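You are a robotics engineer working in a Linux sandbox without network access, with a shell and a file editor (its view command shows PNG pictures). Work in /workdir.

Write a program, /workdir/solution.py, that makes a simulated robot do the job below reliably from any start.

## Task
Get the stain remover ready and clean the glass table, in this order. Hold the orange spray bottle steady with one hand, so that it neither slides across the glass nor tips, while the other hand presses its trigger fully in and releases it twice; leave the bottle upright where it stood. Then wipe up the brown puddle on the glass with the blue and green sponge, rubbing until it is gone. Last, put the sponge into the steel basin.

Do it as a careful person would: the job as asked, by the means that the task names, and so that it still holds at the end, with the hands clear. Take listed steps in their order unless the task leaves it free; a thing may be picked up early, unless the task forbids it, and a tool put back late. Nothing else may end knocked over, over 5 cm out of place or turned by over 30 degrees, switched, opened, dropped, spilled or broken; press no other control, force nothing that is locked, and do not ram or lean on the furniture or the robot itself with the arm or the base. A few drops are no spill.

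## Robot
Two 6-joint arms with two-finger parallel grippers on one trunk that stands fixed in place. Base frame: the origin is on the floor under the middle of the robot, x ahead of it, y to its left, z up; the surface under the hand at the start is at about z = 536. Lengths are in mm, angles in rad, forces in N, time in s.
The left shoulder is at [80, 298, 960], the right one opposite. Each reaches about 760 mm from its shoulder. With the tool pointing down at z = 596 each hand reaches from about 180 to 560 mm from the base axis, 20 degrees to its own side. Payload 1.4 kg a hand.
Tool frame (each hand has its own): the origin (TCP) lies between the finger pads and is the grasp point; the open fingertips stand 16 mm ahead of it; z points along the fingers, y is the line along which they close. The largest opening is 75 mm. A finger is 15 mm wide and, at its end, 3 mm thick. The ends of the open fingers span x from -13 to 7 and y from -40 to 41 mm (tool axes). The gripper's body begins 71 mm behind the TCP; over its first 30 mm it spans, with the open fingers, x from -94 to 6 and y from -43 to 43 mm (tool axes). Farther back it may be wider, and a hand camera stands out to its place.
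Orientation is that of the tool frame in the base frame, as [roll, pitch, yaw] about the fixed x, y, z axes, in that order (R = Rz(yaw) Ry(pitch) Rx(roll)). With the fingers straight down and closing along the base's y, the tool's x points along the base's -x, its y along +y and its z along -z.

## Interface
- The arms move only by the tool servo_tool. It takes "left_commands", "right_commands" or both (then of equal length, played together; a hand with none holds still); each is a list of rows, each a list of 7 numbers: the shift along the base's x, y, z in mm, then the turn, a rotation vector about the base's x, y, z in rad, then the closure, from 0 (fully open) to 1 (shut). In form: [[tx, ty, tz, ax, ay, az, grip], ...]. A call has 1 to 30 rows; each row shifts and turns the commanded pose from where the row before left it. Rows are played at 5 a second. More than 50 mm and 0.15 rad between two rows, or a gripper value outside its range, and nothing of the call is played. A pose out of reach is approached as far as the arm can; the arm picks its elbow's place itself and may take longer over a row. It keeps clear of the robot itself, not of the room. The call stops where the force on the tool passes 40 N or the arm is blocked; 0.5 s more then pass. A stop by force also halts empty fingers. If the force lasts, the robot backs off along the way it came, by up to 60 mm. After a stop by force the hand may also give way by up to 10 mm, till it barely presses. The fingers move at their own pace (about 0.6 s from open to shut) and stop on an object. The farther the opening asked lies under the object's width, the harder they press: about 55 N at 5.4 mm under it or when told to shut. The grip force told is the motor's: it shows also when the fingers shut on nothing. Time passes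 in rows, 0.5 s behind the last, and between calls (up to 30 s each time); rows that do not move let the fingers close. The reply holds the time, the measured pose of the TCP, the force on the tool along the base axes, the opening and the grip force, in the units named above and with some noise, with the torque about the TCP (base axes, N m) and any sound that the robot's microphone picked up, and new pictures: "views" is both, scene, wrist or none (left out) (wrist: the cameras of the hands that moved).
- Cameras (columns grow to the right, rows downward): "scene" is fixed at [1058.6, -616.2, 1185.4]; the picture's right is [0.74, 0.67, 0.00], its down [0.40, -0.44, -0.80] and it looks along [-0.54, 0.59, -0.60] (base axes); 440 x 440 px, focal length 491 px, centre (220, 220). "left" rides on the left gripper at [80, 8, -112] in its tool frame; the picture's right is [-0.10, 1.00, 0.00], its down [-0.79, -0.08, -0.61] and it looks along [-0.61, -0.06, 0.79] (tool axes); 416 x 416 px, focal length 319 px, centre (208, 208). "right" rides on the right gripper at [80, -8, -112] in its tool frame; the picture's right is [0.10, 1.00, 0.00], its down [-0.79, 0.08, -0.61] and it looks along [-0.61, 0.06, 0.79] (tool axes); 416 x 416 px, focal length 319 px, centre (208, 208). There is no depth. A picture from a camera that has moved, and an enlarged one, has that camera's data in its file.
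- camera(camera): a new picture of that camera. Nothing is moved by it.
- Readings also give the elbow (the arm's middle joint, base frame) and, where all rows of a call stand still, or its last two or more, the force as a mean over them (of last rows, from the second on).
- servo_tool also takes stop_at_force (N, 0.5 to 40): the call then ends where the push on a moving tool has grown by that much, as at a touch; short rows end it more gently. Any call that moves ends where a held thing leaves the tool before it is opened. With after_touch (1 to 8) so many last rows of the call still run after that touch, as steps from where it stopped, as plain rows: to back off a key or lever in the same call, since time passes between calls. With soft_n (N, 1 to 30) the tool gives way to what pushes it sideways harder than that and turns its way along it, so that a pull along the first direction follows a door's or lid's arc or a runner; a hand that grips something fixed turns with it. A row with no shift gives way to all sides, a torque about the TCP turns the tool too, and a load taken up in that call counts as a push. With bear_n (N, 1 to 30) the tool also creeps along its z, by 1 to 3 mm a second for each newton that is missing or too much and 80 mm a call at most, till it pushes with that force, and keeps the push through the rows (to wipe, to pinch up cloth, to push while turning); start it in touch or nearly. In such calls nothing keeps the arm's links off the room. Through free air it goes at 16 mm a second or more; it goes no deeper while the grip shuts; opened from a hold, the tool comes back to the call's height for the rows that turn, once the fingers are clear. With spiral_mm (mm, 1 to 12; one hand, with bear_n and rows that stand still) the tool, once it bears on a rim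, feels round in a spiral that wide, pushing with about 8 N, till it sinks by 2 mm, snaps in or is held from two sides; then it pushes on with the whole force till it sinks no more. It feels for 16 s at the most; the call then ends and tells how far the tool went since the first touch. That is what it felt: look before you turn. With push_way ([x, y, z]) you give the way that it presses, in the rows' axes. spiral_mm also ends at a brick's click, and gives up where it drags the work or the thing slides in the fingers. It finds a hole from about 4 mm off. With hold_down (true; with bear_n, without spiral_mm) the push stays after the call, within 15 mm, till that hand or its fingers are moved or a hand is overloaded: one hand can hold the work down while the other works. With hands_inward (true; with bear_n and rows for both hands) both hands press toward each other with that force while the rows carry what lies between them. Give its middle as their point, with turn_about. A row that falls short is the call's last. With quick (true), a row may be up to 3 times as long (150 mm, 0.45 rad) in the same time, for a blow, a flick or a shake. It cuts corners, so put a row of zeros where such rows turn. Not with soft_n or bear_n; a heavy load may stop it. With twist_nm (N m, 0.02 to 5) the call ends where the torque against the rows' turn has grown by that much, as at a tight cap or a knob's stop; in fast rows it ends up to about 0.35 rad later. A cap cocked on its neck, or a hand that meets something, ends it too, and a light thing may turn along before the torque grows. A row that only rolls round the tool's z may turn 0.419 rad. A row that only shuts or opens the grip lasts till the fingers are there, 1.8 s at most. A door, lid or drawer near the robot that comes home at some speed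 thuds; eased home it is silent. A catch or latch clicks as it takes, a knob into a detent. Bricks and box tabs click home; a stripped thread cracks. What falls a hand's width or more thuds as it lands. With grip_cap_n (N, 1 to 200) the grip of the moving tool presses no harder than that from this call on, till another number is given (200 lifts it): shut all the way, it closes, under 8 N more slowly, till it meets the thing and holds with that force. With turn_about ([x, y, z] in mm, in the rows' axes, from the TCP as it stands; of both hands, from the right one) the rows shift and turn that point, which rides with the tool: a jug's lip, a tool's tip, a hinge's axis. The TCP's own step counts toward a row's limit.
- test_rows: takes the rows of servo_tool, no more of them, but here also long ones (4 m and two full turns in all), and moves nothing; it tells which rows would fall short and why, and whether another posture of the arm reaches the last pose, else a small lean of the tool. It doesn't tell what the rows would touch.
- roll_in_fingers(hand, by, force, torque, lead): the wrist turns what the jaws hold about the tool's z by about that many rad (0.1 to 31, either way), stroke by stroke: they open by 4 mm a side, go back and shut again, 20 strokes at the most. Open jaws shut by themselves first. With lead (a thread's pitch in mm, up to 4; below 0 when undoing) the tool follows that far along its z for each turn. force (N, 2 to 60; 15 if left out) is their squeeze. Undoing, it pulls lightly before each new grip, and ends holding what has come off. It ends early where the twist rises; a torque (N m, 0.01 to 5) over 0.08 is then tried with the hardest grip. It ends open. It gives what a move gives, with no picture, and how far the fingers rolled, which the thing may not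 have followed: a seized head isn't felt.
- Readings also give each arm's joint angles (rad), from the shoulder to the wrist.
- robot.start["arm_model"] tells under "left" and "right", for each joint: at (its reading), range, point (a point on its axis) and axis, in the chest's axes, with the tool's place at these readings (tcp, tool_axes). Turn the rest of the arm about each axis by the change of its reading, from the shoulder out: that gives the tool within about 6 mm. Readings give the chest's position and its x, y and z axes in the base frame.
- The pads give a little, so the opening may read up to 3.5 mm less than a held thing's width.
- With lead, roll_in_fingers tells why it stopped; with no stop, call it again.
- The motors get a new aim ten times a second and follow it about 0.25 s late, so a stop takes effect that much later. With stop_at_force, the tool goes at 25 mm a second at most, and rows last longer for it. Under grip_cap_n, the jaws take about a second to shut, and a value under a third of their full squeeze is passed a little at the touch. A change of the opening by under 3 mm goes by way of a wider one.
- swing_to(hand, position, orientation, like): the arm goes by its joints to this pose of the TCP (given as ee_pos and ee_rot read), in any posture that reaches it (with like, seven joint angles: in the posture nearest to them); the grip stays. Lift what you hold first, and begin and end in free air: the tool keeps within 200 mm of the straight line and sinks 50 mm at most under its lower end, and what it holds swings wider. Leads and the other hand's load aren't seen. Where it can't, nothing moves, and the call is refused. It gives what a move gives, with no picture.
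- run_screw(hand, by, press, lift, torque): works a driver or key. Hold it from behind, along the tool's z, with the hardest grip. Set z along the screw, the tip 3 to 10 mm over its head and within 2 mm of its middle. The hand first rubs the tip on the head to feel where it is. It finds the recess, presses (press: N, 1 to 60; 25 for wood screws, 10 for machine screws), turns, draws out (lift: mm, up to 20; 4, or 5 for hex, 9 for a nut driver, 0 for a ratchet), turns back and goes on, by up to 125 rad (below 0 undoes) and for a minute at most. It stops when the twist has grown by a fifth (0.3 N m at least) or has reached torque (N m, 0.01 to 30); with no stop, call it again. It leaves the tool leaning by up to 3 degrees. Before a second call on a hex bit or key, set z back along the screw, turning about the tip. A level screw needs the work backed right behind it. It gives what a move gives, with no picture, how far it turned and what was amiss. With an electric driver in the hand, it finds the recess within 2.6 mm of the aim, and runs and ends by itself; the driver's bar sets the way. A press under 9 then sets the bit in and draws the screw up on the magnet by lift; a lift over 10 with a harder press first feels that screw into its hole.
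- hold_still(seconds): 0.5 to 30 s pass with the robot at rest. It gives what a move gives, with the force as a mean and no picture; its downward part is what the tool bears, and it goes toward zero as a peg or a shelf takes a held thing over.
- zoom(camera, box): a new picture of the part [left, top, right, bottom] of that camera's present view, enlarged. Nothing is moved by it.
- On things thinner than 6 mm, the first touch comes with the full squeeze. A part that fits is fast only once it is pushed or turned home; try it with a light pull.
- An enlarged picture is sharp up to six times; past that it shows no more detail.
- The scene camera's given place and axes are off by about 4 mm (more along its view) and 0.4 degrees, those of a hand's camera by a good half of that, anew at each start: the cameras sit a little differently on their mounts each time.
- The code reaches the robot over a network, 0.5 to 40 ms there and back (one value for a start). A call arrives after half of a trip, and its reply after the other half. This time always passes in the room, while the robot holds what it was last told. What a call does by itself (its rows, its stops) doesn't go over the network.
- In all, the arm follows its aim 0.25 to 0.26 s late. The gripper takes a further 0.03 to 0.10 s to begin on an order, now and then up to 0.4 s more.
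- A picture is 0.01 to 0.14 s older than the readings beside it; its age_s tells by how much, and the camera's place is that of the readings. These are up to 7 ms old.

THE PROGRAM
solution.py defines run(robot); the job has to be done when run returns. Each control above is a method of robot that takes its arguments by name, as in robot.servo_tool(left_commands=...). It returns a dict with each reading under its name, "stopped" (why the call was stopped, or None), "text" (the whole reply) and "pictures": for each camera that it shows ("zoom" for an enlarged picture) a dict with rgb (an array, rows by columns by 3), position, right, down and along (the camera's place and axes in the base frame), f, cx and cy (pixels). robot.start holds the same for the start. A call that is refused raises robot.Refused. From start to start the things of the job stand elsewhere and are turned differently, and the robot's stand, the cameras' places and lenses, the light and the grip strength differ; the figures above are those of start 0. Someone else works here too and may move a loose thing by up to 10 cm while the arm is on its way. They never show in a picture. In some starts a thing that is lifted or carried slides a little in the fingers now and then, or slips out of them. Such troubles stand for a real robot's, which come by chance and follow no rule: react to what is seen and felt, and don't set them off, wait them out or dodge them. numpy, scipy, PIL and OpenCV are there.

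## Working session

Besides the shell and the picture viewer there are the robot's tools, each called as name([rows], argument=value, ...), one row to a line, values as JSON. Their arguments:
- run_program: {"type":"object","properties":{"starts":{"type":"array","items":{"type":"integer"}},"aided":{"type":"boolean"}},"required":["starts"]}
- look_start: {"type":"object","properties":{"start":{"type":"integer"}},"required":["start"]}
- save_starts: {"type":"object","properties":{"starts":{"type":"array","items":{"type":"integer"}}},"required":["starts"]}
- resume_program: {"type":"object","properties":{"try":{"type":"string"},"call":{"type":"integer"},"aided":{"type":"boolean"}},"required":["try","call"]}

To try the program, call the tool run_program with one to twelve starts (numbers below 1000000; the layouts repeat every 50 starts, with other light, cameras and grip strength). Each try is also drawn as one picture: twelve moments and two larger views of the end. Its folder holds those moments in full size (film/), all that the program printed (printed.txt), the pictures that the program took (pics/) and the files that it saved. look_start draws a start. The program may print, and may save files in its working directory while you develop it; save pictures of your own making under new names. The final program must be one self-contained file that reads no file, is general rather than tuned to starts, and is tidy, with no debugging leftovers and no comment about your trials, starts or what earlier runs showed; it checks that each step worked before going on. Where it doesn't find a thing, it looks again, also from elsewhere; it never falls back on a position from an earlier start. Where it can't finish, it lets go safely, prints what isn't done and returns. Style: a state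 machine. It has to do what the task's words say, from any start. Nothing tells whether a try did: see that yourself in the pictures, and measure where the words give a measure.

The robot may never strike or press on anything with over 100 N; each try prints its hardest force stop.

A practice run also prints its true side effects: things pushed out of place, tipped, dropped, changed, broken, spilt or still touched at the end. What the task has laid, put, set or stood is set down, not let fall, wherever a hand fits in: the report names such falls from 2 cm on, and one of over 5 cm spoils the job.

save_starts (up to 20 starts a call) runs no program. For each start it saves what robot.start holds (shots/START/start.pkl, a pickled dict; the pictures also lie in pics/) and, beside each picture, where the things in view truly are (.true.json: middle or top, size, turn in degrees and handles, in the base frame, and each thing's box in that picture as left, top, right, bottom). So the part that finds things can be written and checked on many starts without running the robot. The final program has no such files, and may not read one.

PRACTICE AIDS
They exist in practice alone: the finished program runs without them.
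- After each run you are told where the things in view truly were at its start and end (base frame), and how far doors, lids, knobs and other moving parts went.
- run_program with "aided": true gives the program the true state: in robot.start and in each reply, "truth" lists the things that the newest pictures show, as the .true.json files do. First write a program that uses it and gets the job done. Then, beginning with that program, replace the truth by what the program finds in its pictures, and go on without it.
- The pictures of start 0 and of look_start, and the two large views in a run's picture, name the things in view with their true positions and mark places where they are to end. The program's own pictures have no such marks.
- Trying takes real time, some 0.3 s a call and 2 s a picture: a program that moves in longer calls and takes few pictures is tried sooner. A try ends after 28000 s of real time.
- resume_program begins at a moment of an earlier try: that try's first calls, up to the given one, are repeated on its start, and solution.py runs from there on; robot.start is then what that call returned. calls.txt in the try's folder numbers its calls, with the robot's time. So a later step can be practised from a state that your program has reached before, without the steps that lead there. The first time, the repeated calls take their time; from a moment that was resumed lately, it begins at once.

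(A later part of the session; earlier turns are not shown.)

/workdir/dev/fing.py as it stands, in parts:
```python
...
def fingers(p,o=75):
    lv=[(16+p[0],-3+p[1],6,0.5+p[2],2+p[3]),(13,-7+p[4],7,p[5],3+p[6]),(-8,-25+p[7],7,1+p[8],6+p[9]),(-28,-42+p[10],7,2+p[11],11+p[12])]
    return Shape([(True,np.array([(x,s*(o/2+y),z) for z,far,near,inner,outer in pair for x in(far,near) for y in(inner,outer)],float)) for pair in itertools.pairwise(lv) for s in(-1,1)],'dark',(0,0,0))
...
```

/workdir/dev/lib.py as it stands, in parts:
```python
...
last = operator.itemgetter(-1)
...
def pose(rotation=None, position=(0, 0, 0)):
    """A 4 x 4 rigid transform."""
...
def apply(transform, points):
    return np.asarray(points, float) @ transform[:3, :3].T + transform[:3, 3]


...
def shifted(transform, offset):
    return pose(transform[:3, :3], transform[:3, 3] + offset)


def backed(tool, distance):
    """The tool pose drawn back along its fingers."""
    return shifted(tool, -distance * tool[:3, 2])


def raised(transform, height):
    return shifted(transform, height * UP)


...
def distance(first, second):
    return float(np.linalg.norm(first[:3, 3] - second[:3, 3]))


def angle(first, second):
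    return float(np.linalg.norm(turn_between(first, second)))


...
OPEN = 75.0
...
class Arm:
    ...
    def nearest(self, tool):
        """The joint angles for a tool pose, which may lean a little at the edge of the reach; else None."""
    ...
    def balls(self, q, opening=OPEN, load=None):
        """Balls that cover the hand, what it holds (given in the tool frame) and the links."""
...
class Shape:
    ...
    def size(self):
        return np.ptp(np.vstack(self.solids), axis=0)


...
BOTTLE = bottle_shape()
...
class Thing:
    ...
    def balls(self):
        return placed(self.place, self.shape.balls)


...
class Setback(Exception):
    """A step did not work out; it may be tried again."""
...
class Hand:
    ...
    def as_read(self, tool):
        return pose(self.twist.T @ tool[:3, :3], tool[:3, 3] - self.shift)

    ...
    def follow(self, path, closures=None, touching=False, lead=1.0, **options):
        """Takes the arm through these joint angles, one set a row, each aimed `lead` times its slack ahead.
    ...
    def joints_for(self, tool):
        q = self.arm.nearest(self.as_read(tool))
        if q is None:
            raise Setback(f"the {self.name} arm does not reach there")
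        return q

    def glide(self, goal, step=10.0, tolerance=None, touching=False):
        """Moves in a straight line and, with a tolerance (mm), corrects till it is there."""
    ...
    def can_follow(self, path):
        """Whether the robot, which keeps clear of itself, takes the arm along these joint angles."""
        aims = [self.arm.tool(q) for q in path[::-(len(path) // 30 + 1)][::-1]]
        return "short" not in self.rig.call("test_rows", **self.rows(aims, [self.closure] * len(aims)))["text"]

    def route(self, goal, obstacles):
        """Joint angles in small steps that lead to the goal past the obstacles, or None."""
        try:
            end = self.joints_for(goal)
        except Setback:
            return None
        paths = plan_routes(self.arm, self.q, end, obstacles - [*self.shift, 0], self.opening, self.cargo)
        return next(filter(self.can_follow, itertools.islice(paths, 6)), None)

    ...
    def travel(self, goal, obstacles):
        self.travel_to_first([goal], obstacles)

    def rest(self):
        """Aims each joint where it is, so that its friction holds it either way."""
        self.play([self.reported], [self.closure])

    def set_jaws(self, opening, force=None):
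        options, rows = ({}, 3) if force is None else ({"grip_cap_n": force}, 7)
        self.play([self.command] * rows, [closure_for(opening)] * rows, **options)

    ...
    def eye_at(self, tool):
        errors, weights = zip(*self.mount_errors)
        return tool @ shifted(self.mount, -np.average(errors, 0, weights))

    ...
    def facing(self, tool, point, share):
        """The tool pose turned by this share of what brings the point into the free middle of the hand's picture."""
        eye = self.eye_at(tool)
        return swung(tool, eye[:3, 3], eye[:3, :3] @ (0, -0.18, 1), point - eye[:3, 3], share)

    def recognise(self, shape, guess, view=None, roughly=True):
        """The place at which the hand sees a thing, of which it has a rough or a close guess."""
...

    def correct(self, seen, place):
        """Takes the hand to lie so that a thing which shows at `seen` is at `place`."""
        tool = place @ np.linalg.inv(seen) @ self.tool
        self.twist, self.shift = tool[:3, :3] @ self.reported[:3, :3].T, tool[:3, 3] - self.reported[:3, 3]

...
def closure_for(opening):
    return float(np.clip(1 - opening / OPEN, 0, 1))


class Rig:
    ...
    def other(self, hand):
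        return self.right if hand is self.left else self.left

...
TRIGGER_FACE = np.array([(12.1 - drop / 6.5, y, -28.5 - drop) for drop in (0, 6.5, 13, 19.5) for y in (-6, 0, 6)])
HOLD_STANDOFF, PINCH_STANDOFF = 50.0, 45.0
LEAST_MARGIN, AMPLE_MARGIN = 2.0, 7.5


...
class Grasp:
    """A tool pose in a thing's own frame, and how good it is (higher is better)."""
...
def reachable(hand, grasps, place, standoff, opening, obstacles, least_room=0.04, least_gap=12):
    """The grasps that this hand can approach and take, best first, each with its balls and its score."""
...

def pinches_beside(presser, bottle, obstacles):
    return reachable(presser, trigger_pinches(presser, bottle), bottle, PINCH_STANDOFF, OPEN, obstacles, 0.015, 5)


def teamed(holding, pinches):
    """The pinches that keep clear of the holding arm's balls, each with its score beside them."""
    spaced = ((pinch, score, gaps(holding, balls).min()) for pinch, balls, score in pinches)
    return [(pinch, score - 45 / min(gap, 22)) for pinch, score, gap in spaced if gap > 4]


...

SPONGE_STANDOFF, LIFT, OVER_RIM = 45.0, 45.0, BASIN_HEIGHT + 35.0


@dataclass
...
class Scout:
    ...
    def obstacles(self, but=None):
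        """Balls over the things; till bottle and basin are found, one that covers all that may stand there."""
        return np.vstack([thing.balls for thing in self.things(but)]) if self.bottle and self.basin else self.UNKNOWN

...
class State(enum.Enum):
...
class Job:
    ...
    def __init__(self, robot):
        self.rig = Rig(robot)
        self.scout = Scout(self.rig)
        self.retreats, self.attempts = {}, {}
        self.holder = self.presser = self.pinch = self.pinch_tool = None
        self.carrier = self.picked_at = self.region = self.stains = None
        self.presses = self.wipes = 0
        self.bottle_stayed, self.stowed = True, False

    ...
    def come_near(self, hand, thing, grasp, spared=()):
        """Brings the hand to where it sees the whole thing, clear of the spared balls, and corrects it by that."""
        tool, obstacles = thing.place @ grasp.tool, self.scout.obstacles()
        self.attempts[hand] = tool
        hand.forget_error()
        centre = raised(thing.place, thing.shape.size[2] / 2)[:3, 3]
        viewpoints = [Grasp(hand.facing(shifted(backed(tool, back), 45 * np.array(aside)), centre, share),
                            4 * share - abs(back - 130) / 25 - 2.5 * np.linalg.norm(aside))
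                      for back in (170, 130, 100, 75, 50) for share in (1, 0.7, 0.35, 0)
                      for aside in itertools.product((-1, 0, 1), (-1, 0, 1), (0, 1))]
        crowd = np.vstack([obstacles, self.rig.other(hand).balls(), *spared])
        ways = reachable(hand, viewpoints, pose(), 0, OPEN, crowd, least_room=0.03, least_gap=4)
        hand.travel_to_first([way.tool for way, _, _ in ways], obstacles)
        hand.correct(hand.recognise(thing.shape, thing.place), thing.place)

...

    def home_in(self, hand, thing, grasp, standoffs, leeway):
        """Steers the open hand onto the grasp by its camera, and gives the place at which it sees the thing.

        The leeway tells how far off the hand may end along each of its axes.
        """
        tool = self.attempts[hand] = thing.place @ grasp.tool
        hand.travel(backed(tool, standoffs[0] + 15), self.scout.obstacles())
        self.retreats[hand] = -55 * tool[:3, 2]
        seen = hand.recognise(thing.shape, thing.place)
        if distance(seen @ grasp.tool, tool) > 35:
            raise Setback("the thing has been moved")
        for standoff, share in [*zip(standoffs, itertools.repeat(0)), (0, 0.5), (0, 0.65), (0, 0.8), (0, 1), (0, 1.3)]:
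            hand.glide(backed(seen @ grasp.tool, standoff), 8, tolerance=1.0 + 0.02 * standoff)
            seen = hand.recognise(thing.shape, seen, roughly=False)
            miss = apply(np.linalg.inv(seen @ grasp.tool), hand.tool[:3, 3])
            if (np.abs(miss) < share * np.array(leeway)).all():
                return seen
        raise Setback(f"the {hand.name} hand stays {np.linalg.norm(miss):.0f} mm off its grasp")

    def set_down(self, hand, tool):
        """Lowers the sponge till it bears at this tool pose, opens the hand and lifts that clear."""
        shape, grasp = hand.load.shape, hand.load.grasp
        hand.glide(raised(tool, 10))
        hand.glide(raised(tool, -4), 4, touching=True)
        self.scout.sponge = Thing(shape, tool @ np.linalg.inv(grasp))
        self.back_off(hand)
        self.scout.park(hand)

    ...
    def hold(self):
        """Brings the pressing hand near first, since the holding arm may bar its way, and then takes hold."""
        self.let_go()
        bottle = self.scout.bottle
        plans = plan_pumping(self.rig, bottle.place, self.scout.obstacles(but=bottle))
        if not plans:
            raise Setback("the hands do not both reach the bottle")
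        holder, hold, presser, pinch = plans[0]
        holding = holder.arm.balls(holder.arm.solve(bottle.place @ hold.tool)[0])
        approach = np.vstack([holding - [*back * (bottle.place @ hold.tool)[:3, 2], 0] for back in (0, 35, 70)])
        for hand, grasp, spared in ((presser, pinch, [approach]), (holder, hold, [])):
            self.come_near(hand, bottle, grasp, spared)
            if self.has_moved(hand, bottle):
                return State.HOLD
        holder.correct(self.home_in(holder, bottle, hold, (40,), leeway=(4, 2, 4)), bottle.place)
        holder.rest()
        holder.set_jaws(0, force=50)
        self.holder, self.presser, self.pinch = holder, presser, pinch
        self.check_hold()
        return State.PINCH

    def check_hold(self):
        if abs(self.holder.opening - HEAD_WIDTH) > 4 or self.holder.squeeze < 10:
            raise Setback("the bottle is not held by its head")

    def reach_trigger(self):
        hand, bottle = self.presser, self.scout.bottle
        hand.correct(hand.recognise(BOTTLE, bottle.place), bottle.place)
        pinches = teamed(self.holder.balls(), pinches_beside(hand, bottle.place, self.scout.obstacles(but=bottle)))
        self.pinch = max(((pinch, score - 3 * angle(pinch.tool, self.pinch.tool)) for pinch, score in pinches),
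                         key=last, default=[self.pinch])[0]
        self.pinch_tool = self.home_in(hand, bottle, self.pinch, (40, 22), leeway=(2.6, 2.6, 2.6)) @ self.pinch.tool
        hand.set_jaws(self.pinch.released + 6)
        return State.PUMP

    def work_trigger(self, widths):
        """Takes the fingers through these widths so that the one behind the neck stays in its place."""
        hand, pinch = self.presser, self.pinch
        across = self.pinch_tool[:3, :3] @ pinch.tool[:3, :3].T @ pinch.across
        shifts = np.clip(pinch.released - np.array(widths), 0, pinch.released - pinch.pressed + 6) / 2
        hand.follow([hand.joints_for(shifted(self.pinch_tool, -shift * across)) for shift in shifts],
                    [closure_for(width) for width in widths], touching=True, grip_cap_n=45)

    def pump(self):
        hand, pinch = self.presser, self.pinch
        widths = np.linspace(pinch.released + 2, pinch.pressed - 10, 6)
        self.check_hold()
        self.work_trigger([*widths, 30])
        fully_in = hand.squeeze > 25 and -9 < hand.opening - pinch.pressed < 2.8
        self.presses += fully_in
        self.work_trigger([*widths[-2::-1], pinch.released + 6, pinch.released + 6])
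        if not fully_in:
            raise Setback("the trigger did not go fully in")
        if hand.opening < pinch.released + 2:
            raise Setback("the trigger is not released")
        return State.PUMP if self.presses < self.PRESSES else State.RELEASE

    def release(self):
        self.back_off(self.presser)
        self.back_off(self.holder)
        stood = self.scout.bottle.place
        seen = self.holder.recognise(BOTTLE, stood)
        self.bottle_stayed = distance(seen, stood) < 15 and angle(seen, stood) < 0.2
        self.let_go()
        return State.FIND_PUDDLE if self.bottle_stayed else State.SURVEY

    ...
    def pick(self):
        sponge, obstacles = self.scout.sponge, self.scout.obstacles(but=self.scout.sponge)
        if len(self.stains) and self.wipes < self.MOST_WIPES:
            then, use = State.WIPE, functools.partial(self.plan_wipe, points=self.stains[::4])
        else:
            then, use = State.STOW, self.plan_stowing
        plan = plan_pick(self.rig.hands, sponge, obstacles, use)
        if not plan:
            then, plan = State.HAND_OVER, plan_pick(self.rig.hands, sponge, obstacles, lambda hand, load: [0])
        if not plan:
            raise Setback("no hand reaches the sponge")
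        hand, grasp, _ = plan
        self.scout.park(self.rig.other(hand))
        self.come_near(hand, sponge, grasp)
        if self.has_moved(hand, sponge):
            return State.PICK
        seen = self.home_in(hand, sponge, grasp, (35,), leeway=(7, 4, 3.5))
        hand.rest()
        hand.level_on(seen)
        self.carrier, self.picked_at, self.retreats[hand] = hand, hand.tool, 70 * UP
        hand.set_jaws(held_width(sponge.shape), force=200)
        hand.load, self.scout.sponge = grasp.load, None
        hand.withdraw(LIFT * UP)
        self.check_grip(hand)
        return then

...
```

```bash
cd /workdir; grep -v "^       ~" runs/026_start24/log.txt | cut -c1-230 | head -70
```

```text
[0] t=0 survey
     [6] fit orange 224 scene [ 450.7 -115.9] 0.86
     [7] rim [ 658. -262.] 0.83
     [8] rim [ 658. -260.] 0.82
     [10] fit blue-green 32 scene [541.2 159.5] 0.96
     [10] fit blue-green 62 scene [553.5 162.5] 0.49
    bottle [ 450.7 -115.9] err[ 0.4 10.3] -1d basin [ 658. -260.] err[-1. 10.] 0d sponge [541.2 159.5] err[1.2 8.5] 0d B[449.0, -118.0, 648.0] -81.0 0
[10] t=4 hold
     [14] see right orange [0.94, 0.77] c0.89 d[ 11.  -17.7   4. ] r[-5.4  4.9  1.9] rel[ 91.   87.2 187. ] sh[0. 0. 0.] tw[0. 0. 0.]
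     [17] see left orange [0.37, 0.81] c0.87 d[ -2. -35.   8.] r[-3.9 -1.9 -2. ] rel[126.1  -9.7 286.3] sh[0. 0. 0.] tw[0. 0. 0.]
     home left [  7.5   0.  214. ] z [-0.5, -0.0, -0.87]  room0.37 gap49
     [20] see left orange [0.95, 0.95] c0.92 d[ 3.7 -2.   9.2] r[-0.6 -1.8 -0.2] rel[ 39.1   1.3 251.1] sh[ 1.9 25.8  1.1] tw[3.9 1.9 2. ]
     [23] see left orange [0.94] c0.92 d[-0.   1.4  0.3] r[ 0.2 -0.1 -0.1] rel[ 25.9   0.3 247.8] sh[ 1.9 25.8  1.1] tw[3.9 1.9 2. ]
     [27] see left orange [0.95] c0.93 d[-0.5  1.1  2.1] r[ 0.4 -0.1  0. ] rel[  7.3  -1.4 211.8] sh[ 1.9 25.8  1.1] tw[3.9 1.9 2. ]
     [31] see left orange [0.94] c0.92 d[-0.1 -0.4 -0.1] r[ 0.1  0.1 -0.1] rel[  8.1  -0.4 213.9] sh[ 1.9 25.8  1.1] tw[3.9 1.9 2. ]
     miss [ 0.6  0.4 -0.3] [-0.1 -0.2  0.2]
    bottle [ 450.7 -115.9] err[ 1.4 10.3] -1d basin [ 658. -260.] err[-1. 10.] 0d sponge [541.2 159.5] err[1.2 8.5] 0d B[448.0, -118.0, 648.0] -81.0 0 holder left 23.6 47.0
[33] t=54 reach_trigger
     [34] see right orange [0.94, 0.94] c0.89 d[-0.6 -0.7 -0. ] r[ 0.  -0.1 -0. ] rel[ 91.6  86.3 186.3] sh[-11.5  17.5  -5. ] tw[ 5.4 -4.9 -1.9]
     home right [  7.6  -5.8 161.6] z [-0.73, -0.63, -0.28] (+1, 16, 49, -0) m 7.5 room0.16 gap16
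     [37] see right orange [0.93, 0.93] c0.87 d[ 2.6  1.7 -6.2] r[ 0.7  1.  -0.7] rel[ 44.3  33.9 178.6] sh[-10.9  18.1  -4.8] tw[ 5.4 -4.7 -1.9]
   ! text 38 servo_tool right hand out of reach, approached as far as the arm can: row 1 (row 1: the arm would meet the other arm; short by 3.0 mm and 0.0 rad)
   ! text 39 servo_tool right hand out of reach, approached as far as the arm can: row 1 (row 1: the arm would meet the other arm; short by 15.0 mm and 0.017 rad)
   ! text 40 servo_tool right hand out of reach, approached as far as the arm can: row 1 (row 1: the arm would meet the other arm; short by 15.0 mm and 0.017 rad)
   ! text 41 servo_tool right hand out of reach, approached as far as the arm can: row 1 (row 1: the arm would meet the other arm; short by 16.0 mm and 0.017 rad)
   ! text 42 servo_tool right hand out of reach, approached as far as the arm can: row 1 (row 1: the arm would meet the other arm; short by 16.0 mm and 0.017 rad)
   ! text 43 servo_tool right hand out of reach, approached as far as the arm can: row 1 (row 1: the arm would meet the other arm; short by 16.0 mm and 0.017 rad)
   ! text 44 servo_tool right hand out of reach, approached as far as the arm can: row 1 (row 1: the arm would meet the other arm; short by 16.0 mm and 0.017 rad)
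     [45] see right orange [0.92] c0.87 d[ 0.   0.1 -0.8] r[ 0.3 -0.  -0.2] rel[ 42.6  31.2 178.2] sh[-10.9  18.1  -4.8] tw[ 5.4 -4.7 -1.9]
   ! text 46 servo_tool right hand out of reach, approached as far as the arm can: row 1 (row 1: the arm would meet the other arm; short by 8.0 mm and 0.017 rad)
    B[448.0, -118.0, 648.0] -81.0 0
Setback while reaching for the trigger: the right arm fell short
[57] t=84 survey
     [59] fit orange 224 scene [ 450.4 -115.8] 0.86
     [60] rim [ 658. -262.] 0.83
     [61] rim [ 658. -260.] 0.82
     [63] fit blue-green 32 scene [541.3 159.5] 0.97
     [63] fit blue-green 62 scene [554.5 162.7] 0.49
    bottle [ 450.4 -115.8] err[ 0.1 10.4] -1d basin [ 658. -260.] err[-1. 10.] 0d sponge [541.3 159.5] err[1.3 8.5] 0d B[449.0, -118.0, 648.0] -81.0 0
[63] t=84 hold
     [67] see left orange [0.77, 0.92] c0.87 d[ -7.5 -22.8  -1.5] r[-1.7  1.  -0.7] rel[ 11.2  45.5 180.4] sh[0. 0. 0.] tw[0. 0. 0.]
     [70] see right orange [0.0, 0.51] c0.47 d[-42.3 -25.1   2.8] r[-5.2  8.1  1.6] rel[  4.7 -23.9 304.5] sh[0. 0. 0.] tw[0. 0. 0.]
    bottle [ 450.4 -115.8] err[ 0.1 10.4] -1d basin [ 658. -260.] err[-1. 10.] 0d sponge [541.3 159.5] err[1.3 8.5] 0d B[449.0, -118.0, 648.0] -81.0 0 holder left 74.9 0.0
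Setback while taking hold of the bottle: the right hand does not see the orange thing where it was
[75] t=119 survey
     [77] fit orange 224 scene [ 450.4 -115.8] 0.86
     [78] rim [ 658. -262.] 0.82
     [79] rim [ 658. -260.] 0.82
     [81] fit blue-green 32 scene [541.3 159.4] 0.96
     [81] fit blue-green 62 scene [556.8 163.2] 0.50
    bottle [ 450.4 -115.8] err[ 0.1 10.4] -1d basin [ 658. -260.] err[-1. 10.] 0d sponge [541.3 159.4] err[1.3 8.4] 0d B[449.0, -118.0, 648.0] -81.0 0
[81] t=119 hold
     [84] see right orange [0.85, 0.85] c0.75 d[  9.7 -20.2  -4.7] r[-5.3  5.1  0.9] rel[ 95.  101.4 114.1] sh[0. 0. 0.] tw[0. 0. 0.]
     [87] see left orange [0.49, 0.86] c0.88 d[ -4.1 -30.2  15.4] r[-3.9 -3.8 -3.1] rel[152.2  -4.7 232.4] sh[0. 0. 0.] tw[0. 0. 0.]
     home left [  8.8   0.  212.8] z [-0.77, -0.0, -0.64]  room0.88 gap70
     [90] see left orange [0.93, 0.94] c0.92 d[1.  1.4 7.6] r[-0.8 -2.2 -0.2] rel[ 48.1  -2.2 241.8] sh[ 0.6 24.1 -3.7] tw[3.9 3.8 3.1]
     [92] see left orange [0.93] c0.92 d[-0.6  0.6  1.1] r[0.2 0.1 0.1] rel[ 39.5  -0.  237.2] sh[ 0.6 24.1 -3.7] tw[3.9 3.8 3.1]
     [97] see left orange [0.94] c0.92 d[-1.5  2.1  2.2] r[0.4 0.3 1.1] rel[  6.6  -1.3 211. ] sh[ 0.6 24.1 -3.7] tw[3.9 3.8 3.1]
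     [101] see left orange [0.94] c0.92 d[ 1.3 -0.6  1.3] r[ 0.4 -0.2 -0. ] rel[  9.7  -0.3 212.3] sh[ 0.6 24.1 -3.7] tw[3.9 3.8 3.1]
     miss [ 1.   0.3 -0.3] [-0.6 -0.   0. ]
    bottle [ 450.4 -115.8] err[ 0.1 10.4] -1d basin [ 658. -260.] err[-1. 10.] 0d sponge [541.3 159.4] err[1.3 8.4] 0d B[449.0, -118.0, 648.0] -81.0 0 holder left 23.9 48.4
[103] t=149 reach_trigger
     [104] see right orange [0.83, 0.83] c0.70 d[ 0.4 -0.2  0.4] r[0.1 0.1 0.1] rel[ 95.7 101.8 113.2] sh[-5.4 25.3  1.4] tw[ 5.3 -5.1 -0.9]
     home right [ 10.2   0.3 140. ] z [-0.57, -0.82, -0.07] (-1,  4, 35,-10) m 7.4 room0.09 gap16
     [107] see right orange [0.94, 0.94] c0.89 d[ 6.6  8.8 -9.1] r[ 0.4 -0.3  1.2] rel[ 32.6  55.2 150.5] sh[-5.5 25.7  0.7] tw[ 5.2 -5.2 -1.1]
     [109] see right orange [0.95] c0.90 d[ 1.2  0.9 -1. ] r[ 0.1 -0.1  0. ] rel[ 32.3  34.3 144.7] sh[-5.5 25.7  0.7] tw[ 5.2 -5.2 -1.1]
     [111] see right orange [0.94] c0.89 d[ 0.3  0.7 -0.9] r[ 0.1 -0.1  0. ] rel[ 23.1  18.3 143.3] sh[-5.5 25.7  0.7] tw[ 5.2 -5.2 -1.1]
     [113] see right orange [0.91] c0.88 d[ 0.4  0.2 -0.6] r[ 0.2  0.1 -0.3] rel[  9.9   1.5 140. ] sh[-5.5 25.7  0.7] tw[ 5.2 -5.2 -1.1]
     miss [ 0.2 -1.  -0.8] [-0.2  0.1  0.4]
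    B[449.0, -118.0, 648.0] -81.0 0
```

```bash
cd /workdir/dev; cat tsee.py; python3 tsee.py 026_start24:70 026_start24:17 026_start24:87
```

```text
from common import *
import sys
def seeview(path):
    d=pickle.load(open(path,'rb'));P=d['place']
    v=View(dict(rgb=d['colour'],position=P[:3,3],right=P[:3,0],down=P[:3,1],along=P[:3,2],f=d['focal'],cx=d['centre'][0],cy=d['centre'][1]));v.seen=d['seen'].astype(np.float32)
    return d,v
if __name__=='__main__':
    ims=[]
    for a in sys.argv[1:]:
        r,n=a.split(':');d,v=seeview(f'/workdir/runs/{r}/see_{int(n):03d}.pkl')
        im=draw(d['colour'],v,BOTTLE if d['tint']=='orange' else SPONGES[0],[d['fit']]);ims.append(im)
    mont(ims,3)
```

View /workdir/a.png

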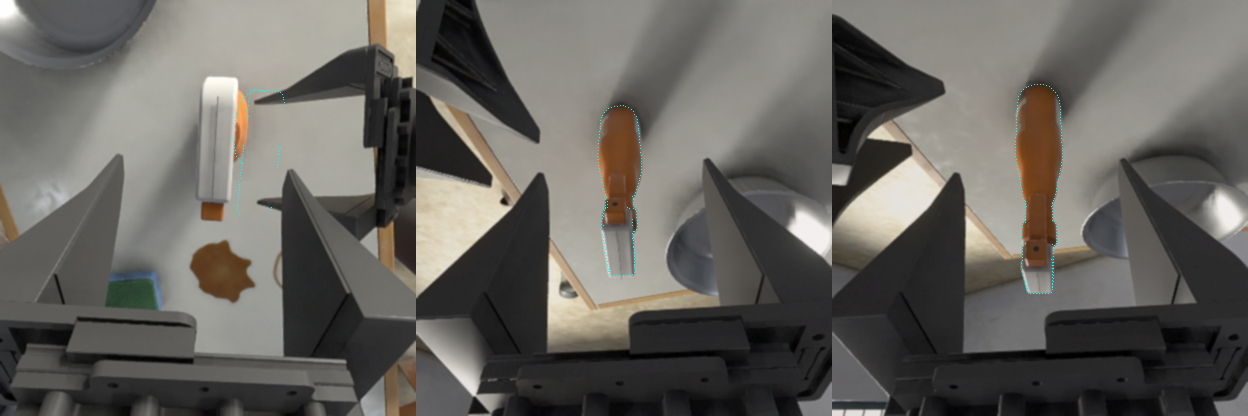

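```bash
cd /workdir; python3 - <<'E'
p='src/70_job.py';s=open(p).read()
old=s[s.index("        centre = raised(thing.place, thing.shape.size[2] / 2)[:3, 3]\n"):s.index("        crowd = np.vstack([obstacles, self.rig.other(hand).balls(), *spared])")]
s=s.replace(old,"")
s=s.replace("""        ways = reachable(hand, viewpoints, pose(), 0, OPEN, crowd, least_room=0.03, least_gap=4)
""","""        ways = reachable(hand, viewpoints(hand, thing, tool), pose(), 0, OPEN, crowd, least_room=0.03, least_gap=4)
""")
old=s[s.index("    def home_in("):s.index("    def set_down(")]
s=s.replace(old,'''    def home_in(self, hand, thing, grasp, standoffs, leeway):
        """Steers the open hand onto the grasp by its camera, and gives the place at which it sees the thing."""
        tool = self.attempts[hand] = thing.place @ grasp.tool
        hand.travel(backed(tool, standoffs[0] + 15), self.scout.obstacles())
        self.retreats[hand] = -55 * tool[:3, 2]
        seen = hand.recognise(thing.shape, thing.place)
        if distance(seen @ grasp.tool, tool) > 35:
            raise Setback("the thing has been moved")
        for standoff in (*standoffs, 0):
            hand.glide(backed(seen @ grasp.tool, standoff), 8, tolerance=1.0 + 0.02 * standoff)
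            seen = hand.recognise(thing.shape, seen, roughly=False)
        return hand.settle(thing.shape, seen, grasp.tool, leeway)

''')
old=s[s.index("    def reach_trigger("):s.index("    def release(")]
s=s.replace(old,'''    def reach_trigger(self):
        """Chooses the pinch anew, now that both arms' true places are known, and puts the fingers round it."""
        hand, bottle = self.presser, self.scout.bottle
        hand.correct(hand.recognise(BOTTLE, bottle.place), bottle.place)
        options = teamed(self.holder.balls(), pinches_beside(hand, bottle.place, self.scout.obstacles(but=bottle)))
        options.sort(key=lambda option: 3 * angle(option[0].tool, self.pinch.tool) - last(option))
        self.pinch = next((pinch for pinch, _ in options[:20] if hand.can_enter(bottle.place @ pinch.tool)), self.pinch)
        self.bottle_seen = self.home_in(hand, bottle, self.pinch, (40, 22), PINCH_LEEWAY)
        return State.PUMP

    def work_trigger(self, widths):
        """Takes the fingers through these widths while the hand gives way, so that the neck stays in its place."""
        hand, pinch = self.presser, self.pinch
        across = self.bottle_seen[:3, :3] @ pinch.across
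        shifts = np.clip(widths, pinch.pressed - 1, pinch.released) / 2
        hand.follow([hand.joints_for(shifted(hand.tool, (shift - shifts[0]) * across)) for shift in shifts],
                    [closure_for(width) for width in widths], touching=True, lead=0.6, grip_cap_n=45)

    def pump(self):
        hand, pinch = self.presser, self.pinch
        self.check_hold()
        hand.rest()
        hand.set_jaws(pinch.released + 6)
        widths = np.linspace(pinch.released + 2, pinch.pressed - 10, 6)
        self.work_trigger([*widths, 30])
        fully_in = hand.squeeze > 25 and 35 < hand.opening < pinch.pressed + 2.8
        self.presses += fully_in
        self.work_trigger([*widths[-2::-1], pinch.released + 6, OPEN])
        if not fully_in:
            raise Setback("the trigger did not go fully in")
        if hand.opening < pinch.released + 4:
            raise Setback("the trigger is not released")
        if self.presses == self.PRESSES:
            return State.RELEASE
        seen = hand.recognise(BOTTLE, self.bottle_seen, roughly=False)
        self.bottle_seen = hand.settle(BOTTLE, seen, pinch.tool, PINCH_LEEWAY)
        return State.PUMP

''')
s=s.replace("self.pinch = self.pinch_tool = None","self.pinch = self.bottle_seen = None")
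s=s.replace("(40,), leeway=(4, 2, 4))","(40,), HOLD_LEEWAY)").replace("(35,), leeway=(7, 4, 3.5))","(35,), SPONGE_LEEWAY)")
open(p,'w').write(s)

p='src/60_grasps.py';s=open(p).read()
s=s.replace("HOLD_STANDOFF, PINCH_STANDOFF = 50.0, 45.0\n","HOLD_STANDOFF, PINCH_STANDOFF = 50.0, 45.0\nHOLD_LEEWAY, PINCH_LEEWAY = (4.0, 2.0, 4.0), (2.6, 2.6, 2.6)\n")
s=s.replace('''def pinches_beside(''','''def viewpoints(hand, thing, tool):
    """Tool poses before this one from which the hand's camera sees the whole thing, and best at a slant."""
    centre = raised(thing.place, thing.shape.size[2] / 2)[:3, 3]
    for back, share, *aside in itertools.product((170, 130, 100, 75, 50), (1, 0.7, 0.35, 0), (-1, 0, 1), (-1, 0, 1), (0, 1)):
        spot = hand.facing(shifted(backed(tool, back), 45 * np.array(aside)), centre, share)
        sight = centre - hand.eye_at(spot)[:3, 3]
        steep = np.hypot(*sight[:2]) < 0.35 * abs(sight[2])
        yield Grasp(spot, 4 * share - abs(back - 130) / 25 - 2.5 * np.linalg.norm(aside) - 4 * steep)


def pinches_beside(''')
open(p,'w').write(s)

p='src/62_sponge.py';s=open(p).read()
s=s.replace("BASIN_HEIGHT + 35.0\n","BASIN_HEIGHT + 35.0\nSPONGE_LEEWAY = (7.0, 4.0, 3.5)\n")
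open(p,'w').write(s)

p='src/50_motion.py';s=open(p).read()
s=s.replace('''    def route(self, goal, obstacles):''','''    def can_enter(self, tool):
        """Whether the arm can come onto this tool pose along its fingers."""
        path = [self.arm.nearest(self.as_read(backed(tool, back))) for back in (40, 20, 0)]
        return all(q is not None for q in path) and self.can_follow(path)

    def route(self, goal, obstacles):''')
s=s.replace('''    def correct(self, seen, place):''','''    def settle(self, shape, seen, grasp, leeway):
        """Corrects the hand till it is within the leeway (mm along its axes) of its grasp on the thing it sees."""
        for share in (0.5, 0.65, 0.8, 1.0, 1.3):
            miss = apply(np.linalg.inv(seen @ grasp), self.tool[:3, 3])
            if (np.abs(miss) < share * np.array(leeway)).all():
                return seen
            self.glide(seen @ grasp, 8, tolerance=1.0)
            seen = self.recognise(shape, seen, roughly=False)
        raise Setback(f"the {self.name} hand stays {np.linalg.norm(miss):.0f} mm off its grasp")

    def correct(self, seen, place):''')
open(p,'w').write(s)
E
./build.sh src/[0-9]* dev/log.py dev/exp_pump2.py; cd dev; cat ../src/[0-9]* > lib.py; OMP_NUM_THREADS=1 python3 -W ignore troute.py "[27,24]"
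```

```text
27 [400. -97.] -68 r (+1, 48, -7, 10) m 5.7 gap13 room0.79 0.35 t11 l24 see43 r22 see73 see90 see43 see48 see90 r17 l24
24 [ 450. -126.] 99 l (+1, 16, 42, 10) m 7.5 gap19 room0.32 0.16 t11 r26 see87 l15 see146 see89 see87 see57 see89 l12 r25
```

run_program(starts=[27,22,24,5,10,12,20,25], aided=true)

```text
start 27: the program ran to its end; ended at 98 s after 89 calls; force stops 0; side effects: sponge was laid on the spill, not wiped over it; picture: runs/027_start27/film.png
truly, at the start (base frame, mm): small spray bottle middle [403.0, -105.0, 648.0], turned 112.0 degrees; small spray bottle trigger middle [414.0, -133.0, 716.0], turned to -0.0 degrees (shut 0.0, open 20.0); sponge middle [481.0, 198.0, 552.0]; steel basin middle [587.0, -387.0, 575.0], turned -136.0 degrees
truly, at the end (base frame, mm): small spray bottle middle [401.0, -103.0, 648.0], turned 112.0 degrees; small spray bottle trigger middle [413.0, -132.0, 716.0], turned to -0.0 degrees (shut 0.0, open 20.0); sponge middle [481.0, 198.0, 552.0]; steel basin middle [587.0, -387.0, 575.0], turned -136.0 degrees
truly, parts that move: small spray bottle trigger turns from 0 (shut) to 20 (open) degrees: -0 at the start, -0 to 20 on the way, -0 at the end
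Not done: the puddle is not gone; the sponge is not in the basin.

start 22: the program ran to its end; ended at 91 s after 88 calls; force stops 0; side effects: sponge was laid on the spill, not wiped over it; picture: runs/027_start22/film.png
truly, at the start (base frame, mm): small spray bottle middle [562.0, 96.0, 648.0], turned 57.0 degrees; small spray bottle trigger middle [545.0, 71.0, 716.0], turned to -0.0 degrees (shut 0.0, open 20.0); sponge middle [455.0, 252.0, 552.0]; steel basin middle [535.0, -279.0, 575.0], turned 144.0 degrees
truly, at the end (base frame, mm): small spray bottle middle [565.0, 101.0, 648.0], turned 57.0 degrees; small spray bottle trigger middle [548.0, 75.0, 716.0], turned to -0.0 degrees (shut 0.0, open 20.0); sponge middle [455.0, 252.0, 552.0]; steel basin middle [535.0, -279.0, 575.0], turned 144.0 degrees
truly, parts that move: small spray bottle trigger turns from 0 (shut) to 20 (open) degrees: -0 at the start, -0 to 20 on the way, -0 at the end
Not done: the puddle is not gone; the sponge is not in the basin.

start 24: the program ran to its end; ended at 187 s after 171 calls; force stops 0; side effects: sponge was laid on the spill, not wiped over it; picture: runs/027_start24/film.png
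truly, at the start (base frame, mm): small spray bottle middle [449.0, -118.0, 648.0], turned -81.0 degrees; small spray bottle trigger middle [444.0, -88.0, 716.0], turned to -0.0 degrees (shut 0.0, open 20.0); sponge middle [540.0, 151.0, 552.0]; steel basin middle [659.0, -270.0, 575.0], turned -125.0 degrees
truly, at the end (base frame, mm): small spray bottle middle [443.0, -122.0, 648.0], turned -80.0 degrees; small spray bottle trigger middle [438.0, -91.0, 716.0], turned to -0.0 degrees (shut 0.0, open 20.0); sponge middle [540.0, 151.0, 552.0]; steel basin middle [659.0, -270.0, 575.0], turned -125.0 degrees
truly, parts that move: small spray bottle trigger turns from 0 (shut) to 20 (open) degrees: -0 at the start, -0 to 20 on the way, -0 at the end
Setback while reaching for the trigger: the right arm fell short
Setback while taking hold of the bottle: the right hand does not see the orange thing where it was
Not done: the puddle is not gone; the sponge is not in the basin.

start 5: the program ran to its end; ended at 96 s after 84 calls; force stops 0; side effects: sponge was laid on the spill, not wiped over it; picture: runs/027_start5/film.png
truly, at the start (base frame, mm): small spray bottle middle [508.0, -33.0, 648.0], turned -51.0 degrees; small spray bottle trigger middle [489.0, -9.0, 716.0], turned to -0.0 degrees (shut 0.0, open 20.0); sponge middle [537.0, 186.0, 552.0]; steel basin middle [678.0, -243.0, 575.0], turned 69.0 degrees
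truly, at the end (base frame, mm): small spray bottle middle [511.0, -38.0, 648.0], turned -51.0 degrees; small spray bottle trigger middle [492.0, -14.0, 716.0], turned to -0.0 degrees (shut 0.0, open 20.0); sponge middle [537.0, 186.0, 552.0]; steel basin middle [678.0, -243.0, 575.0], turned 69.0 degrees
truly, parts that move: small spray bottle trigger turns from 0 (shut) to 20 (open) degrees: -0 at the start, -0 to 20 on the way, -0 at the end
Not done: the puddle is not gone; the sponge is not in the basin.

start 10: the program ran to its end; ended at 92 s after 98 calls; force stops 0; side effects: sponge was laid on the spill, not wiped over it; picture: runs/027_start10/film.png
truly, at the start (base frame, mm): small spray bottle middle [459.0, 33.0, 648.0], turned -138.0 degrees; small spray bottle trigger middle [482.0, 53.0, 716.0], turned to -0.0 degrees (shut 0.0, open 20.0); sponge middle [560.0, 197.0, 552.0]; steel basin middle [619.0, -243.0, 575.0], turned 119.0 degrees
truly, at the end (base frame, mm): small spray bottle middle [462.0, 31.0, 648.0], turned -137.0 degrees; small spray bottle trigger middle [485.0, 52.0, 716.0], turned to -0.0 degrees (shut 0.0, open 20.0); sponge middle [560.0, 197.0, 552.0]; steel basin middle [619.0, -243.0, 575.0], turned 119.0 degrees
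truly, parts that move: small spray bottle trigger turns from 0 (shut) to 20 (open) degrees: -0 at the start, -0 to 20 on the way, -0 at the end
Not done: the puddle is not gone; the sponge is not in the basin.

start 12: the program ran to its end; ended at 83 s after 82 calls; force stops 0; side effects: sponge was laid on the spill, not wiped over it; picture: runs/027_start12/film.png
truly, at the start (base frame, mm): small spray bottle middle [538.0, 40.0, 648.0], turned -111.0 degrees; small spray bottle trigger middle [548.0, 69.0, 716.0], turned to -0.0 degrees (shut 0.0, open 20.0); sponge middle [544.0, 285.0, 552.0]; steel basin middle [622.0, -297.0, 575.0], turned 121.0 degrees
truly, at the end (base frame, mm): small spray bottle middle [538.0, 39.0, 648.0], turned -110.0 degrees; small spray bottle trigger middle [548.0, 68.0, 716.0], turned to -0.0 degrees (shut 0.0, open 20.0); sponge middle [544.0, 285.0, 552.0]; steel basin middle [622.0, -297.0, 575.0], turned 121.0 degrees
truly, parts that move: small spray bottle trigger turns from 0 (shut) to 20 (open) degrees: -0 at the start, -0 to 20 on the way, -0 at the end
Not done: the puddle is not gone; the sponge is not in the basin.

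start 20: the program ran to its end; ended at 88 s after 86 calls; force stops 0; side effects: sponge was laid on the spill, not wiped over it; picture: runs/027_start20/film.png
truly, at the start (base frame, mm): small spray bottle middle [591.0, 164.0, 648.0], turned 77.0 degrees; small spray bottle trigger middle [584.0, 135.0, 716.0], turned to -0.0 degrees (shut 0.0, open 20.0); sponge middle [546.0, 410.0, 552.0]; steel basin middle [518.0, -265.0, 575.0], turned 160.0 degrees
truly, at the end (base frame, mm): small spray bottle middle [588.0, 165.0, 648.0], turned 77.0 degrees; small spray bottle trigger middle [581.0, 135.0, 716.0], turned to -0.0 degrees (shut 0.0, open 20.0); sponge middle [546.0, 410.0, 552.0]; steel basin middle [518.0, -265.0, 575.0], turned 160.0 degrees
truly, parts that move: small spray bottle trigger turns from 0 (shut) to 20 (open) degrees: -0 at the start, -0 to 20 on the way, -0 at the end
Not done: the puddle is not gone; the sponge is not in the basin.

start 25: the program ran to its end; ended at 105 s after 110 calls; force stops 0; side effects: sponge was laid on the spill, not wiped over it; picture: runs/027_start25/film.png
truly, at the start (base frame, mm): small spray bottle middle [641.0, 29.0, 648.0], turned 131.0 degrees; small spray bottle trigger middle [660.0, 6.0, 716.0], turned to -0.0 degrees (shut 0.0, open 20.0); sponge middle [572.0, 240.0, 552.0]; steel basin middle [526.0, -212.0, 575.0], turned 99.0 degrees
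truly, at the end (base frame, mm): small spray bottle middle [640.0, 27.0, 648.0], turned 128.0 degrees; small spray bottle trigger middle [658.0, 3.0, 716.0], turned to -0.0 degrees (shut 0.0, open 20.0); sponge middle [572.0, 240.0, 552.0]; steel basin middle [526.0, -212.0, 575.0], turned 99.0 degrees
truly, parts that move: small spray bottle trigger turns from 0 (shut) to 20 (open) degrees: -0 at the start, -0 to 20 on the way, -0 at the end
Not done: the puddle is not gone; the sponge is not in the basin.
```

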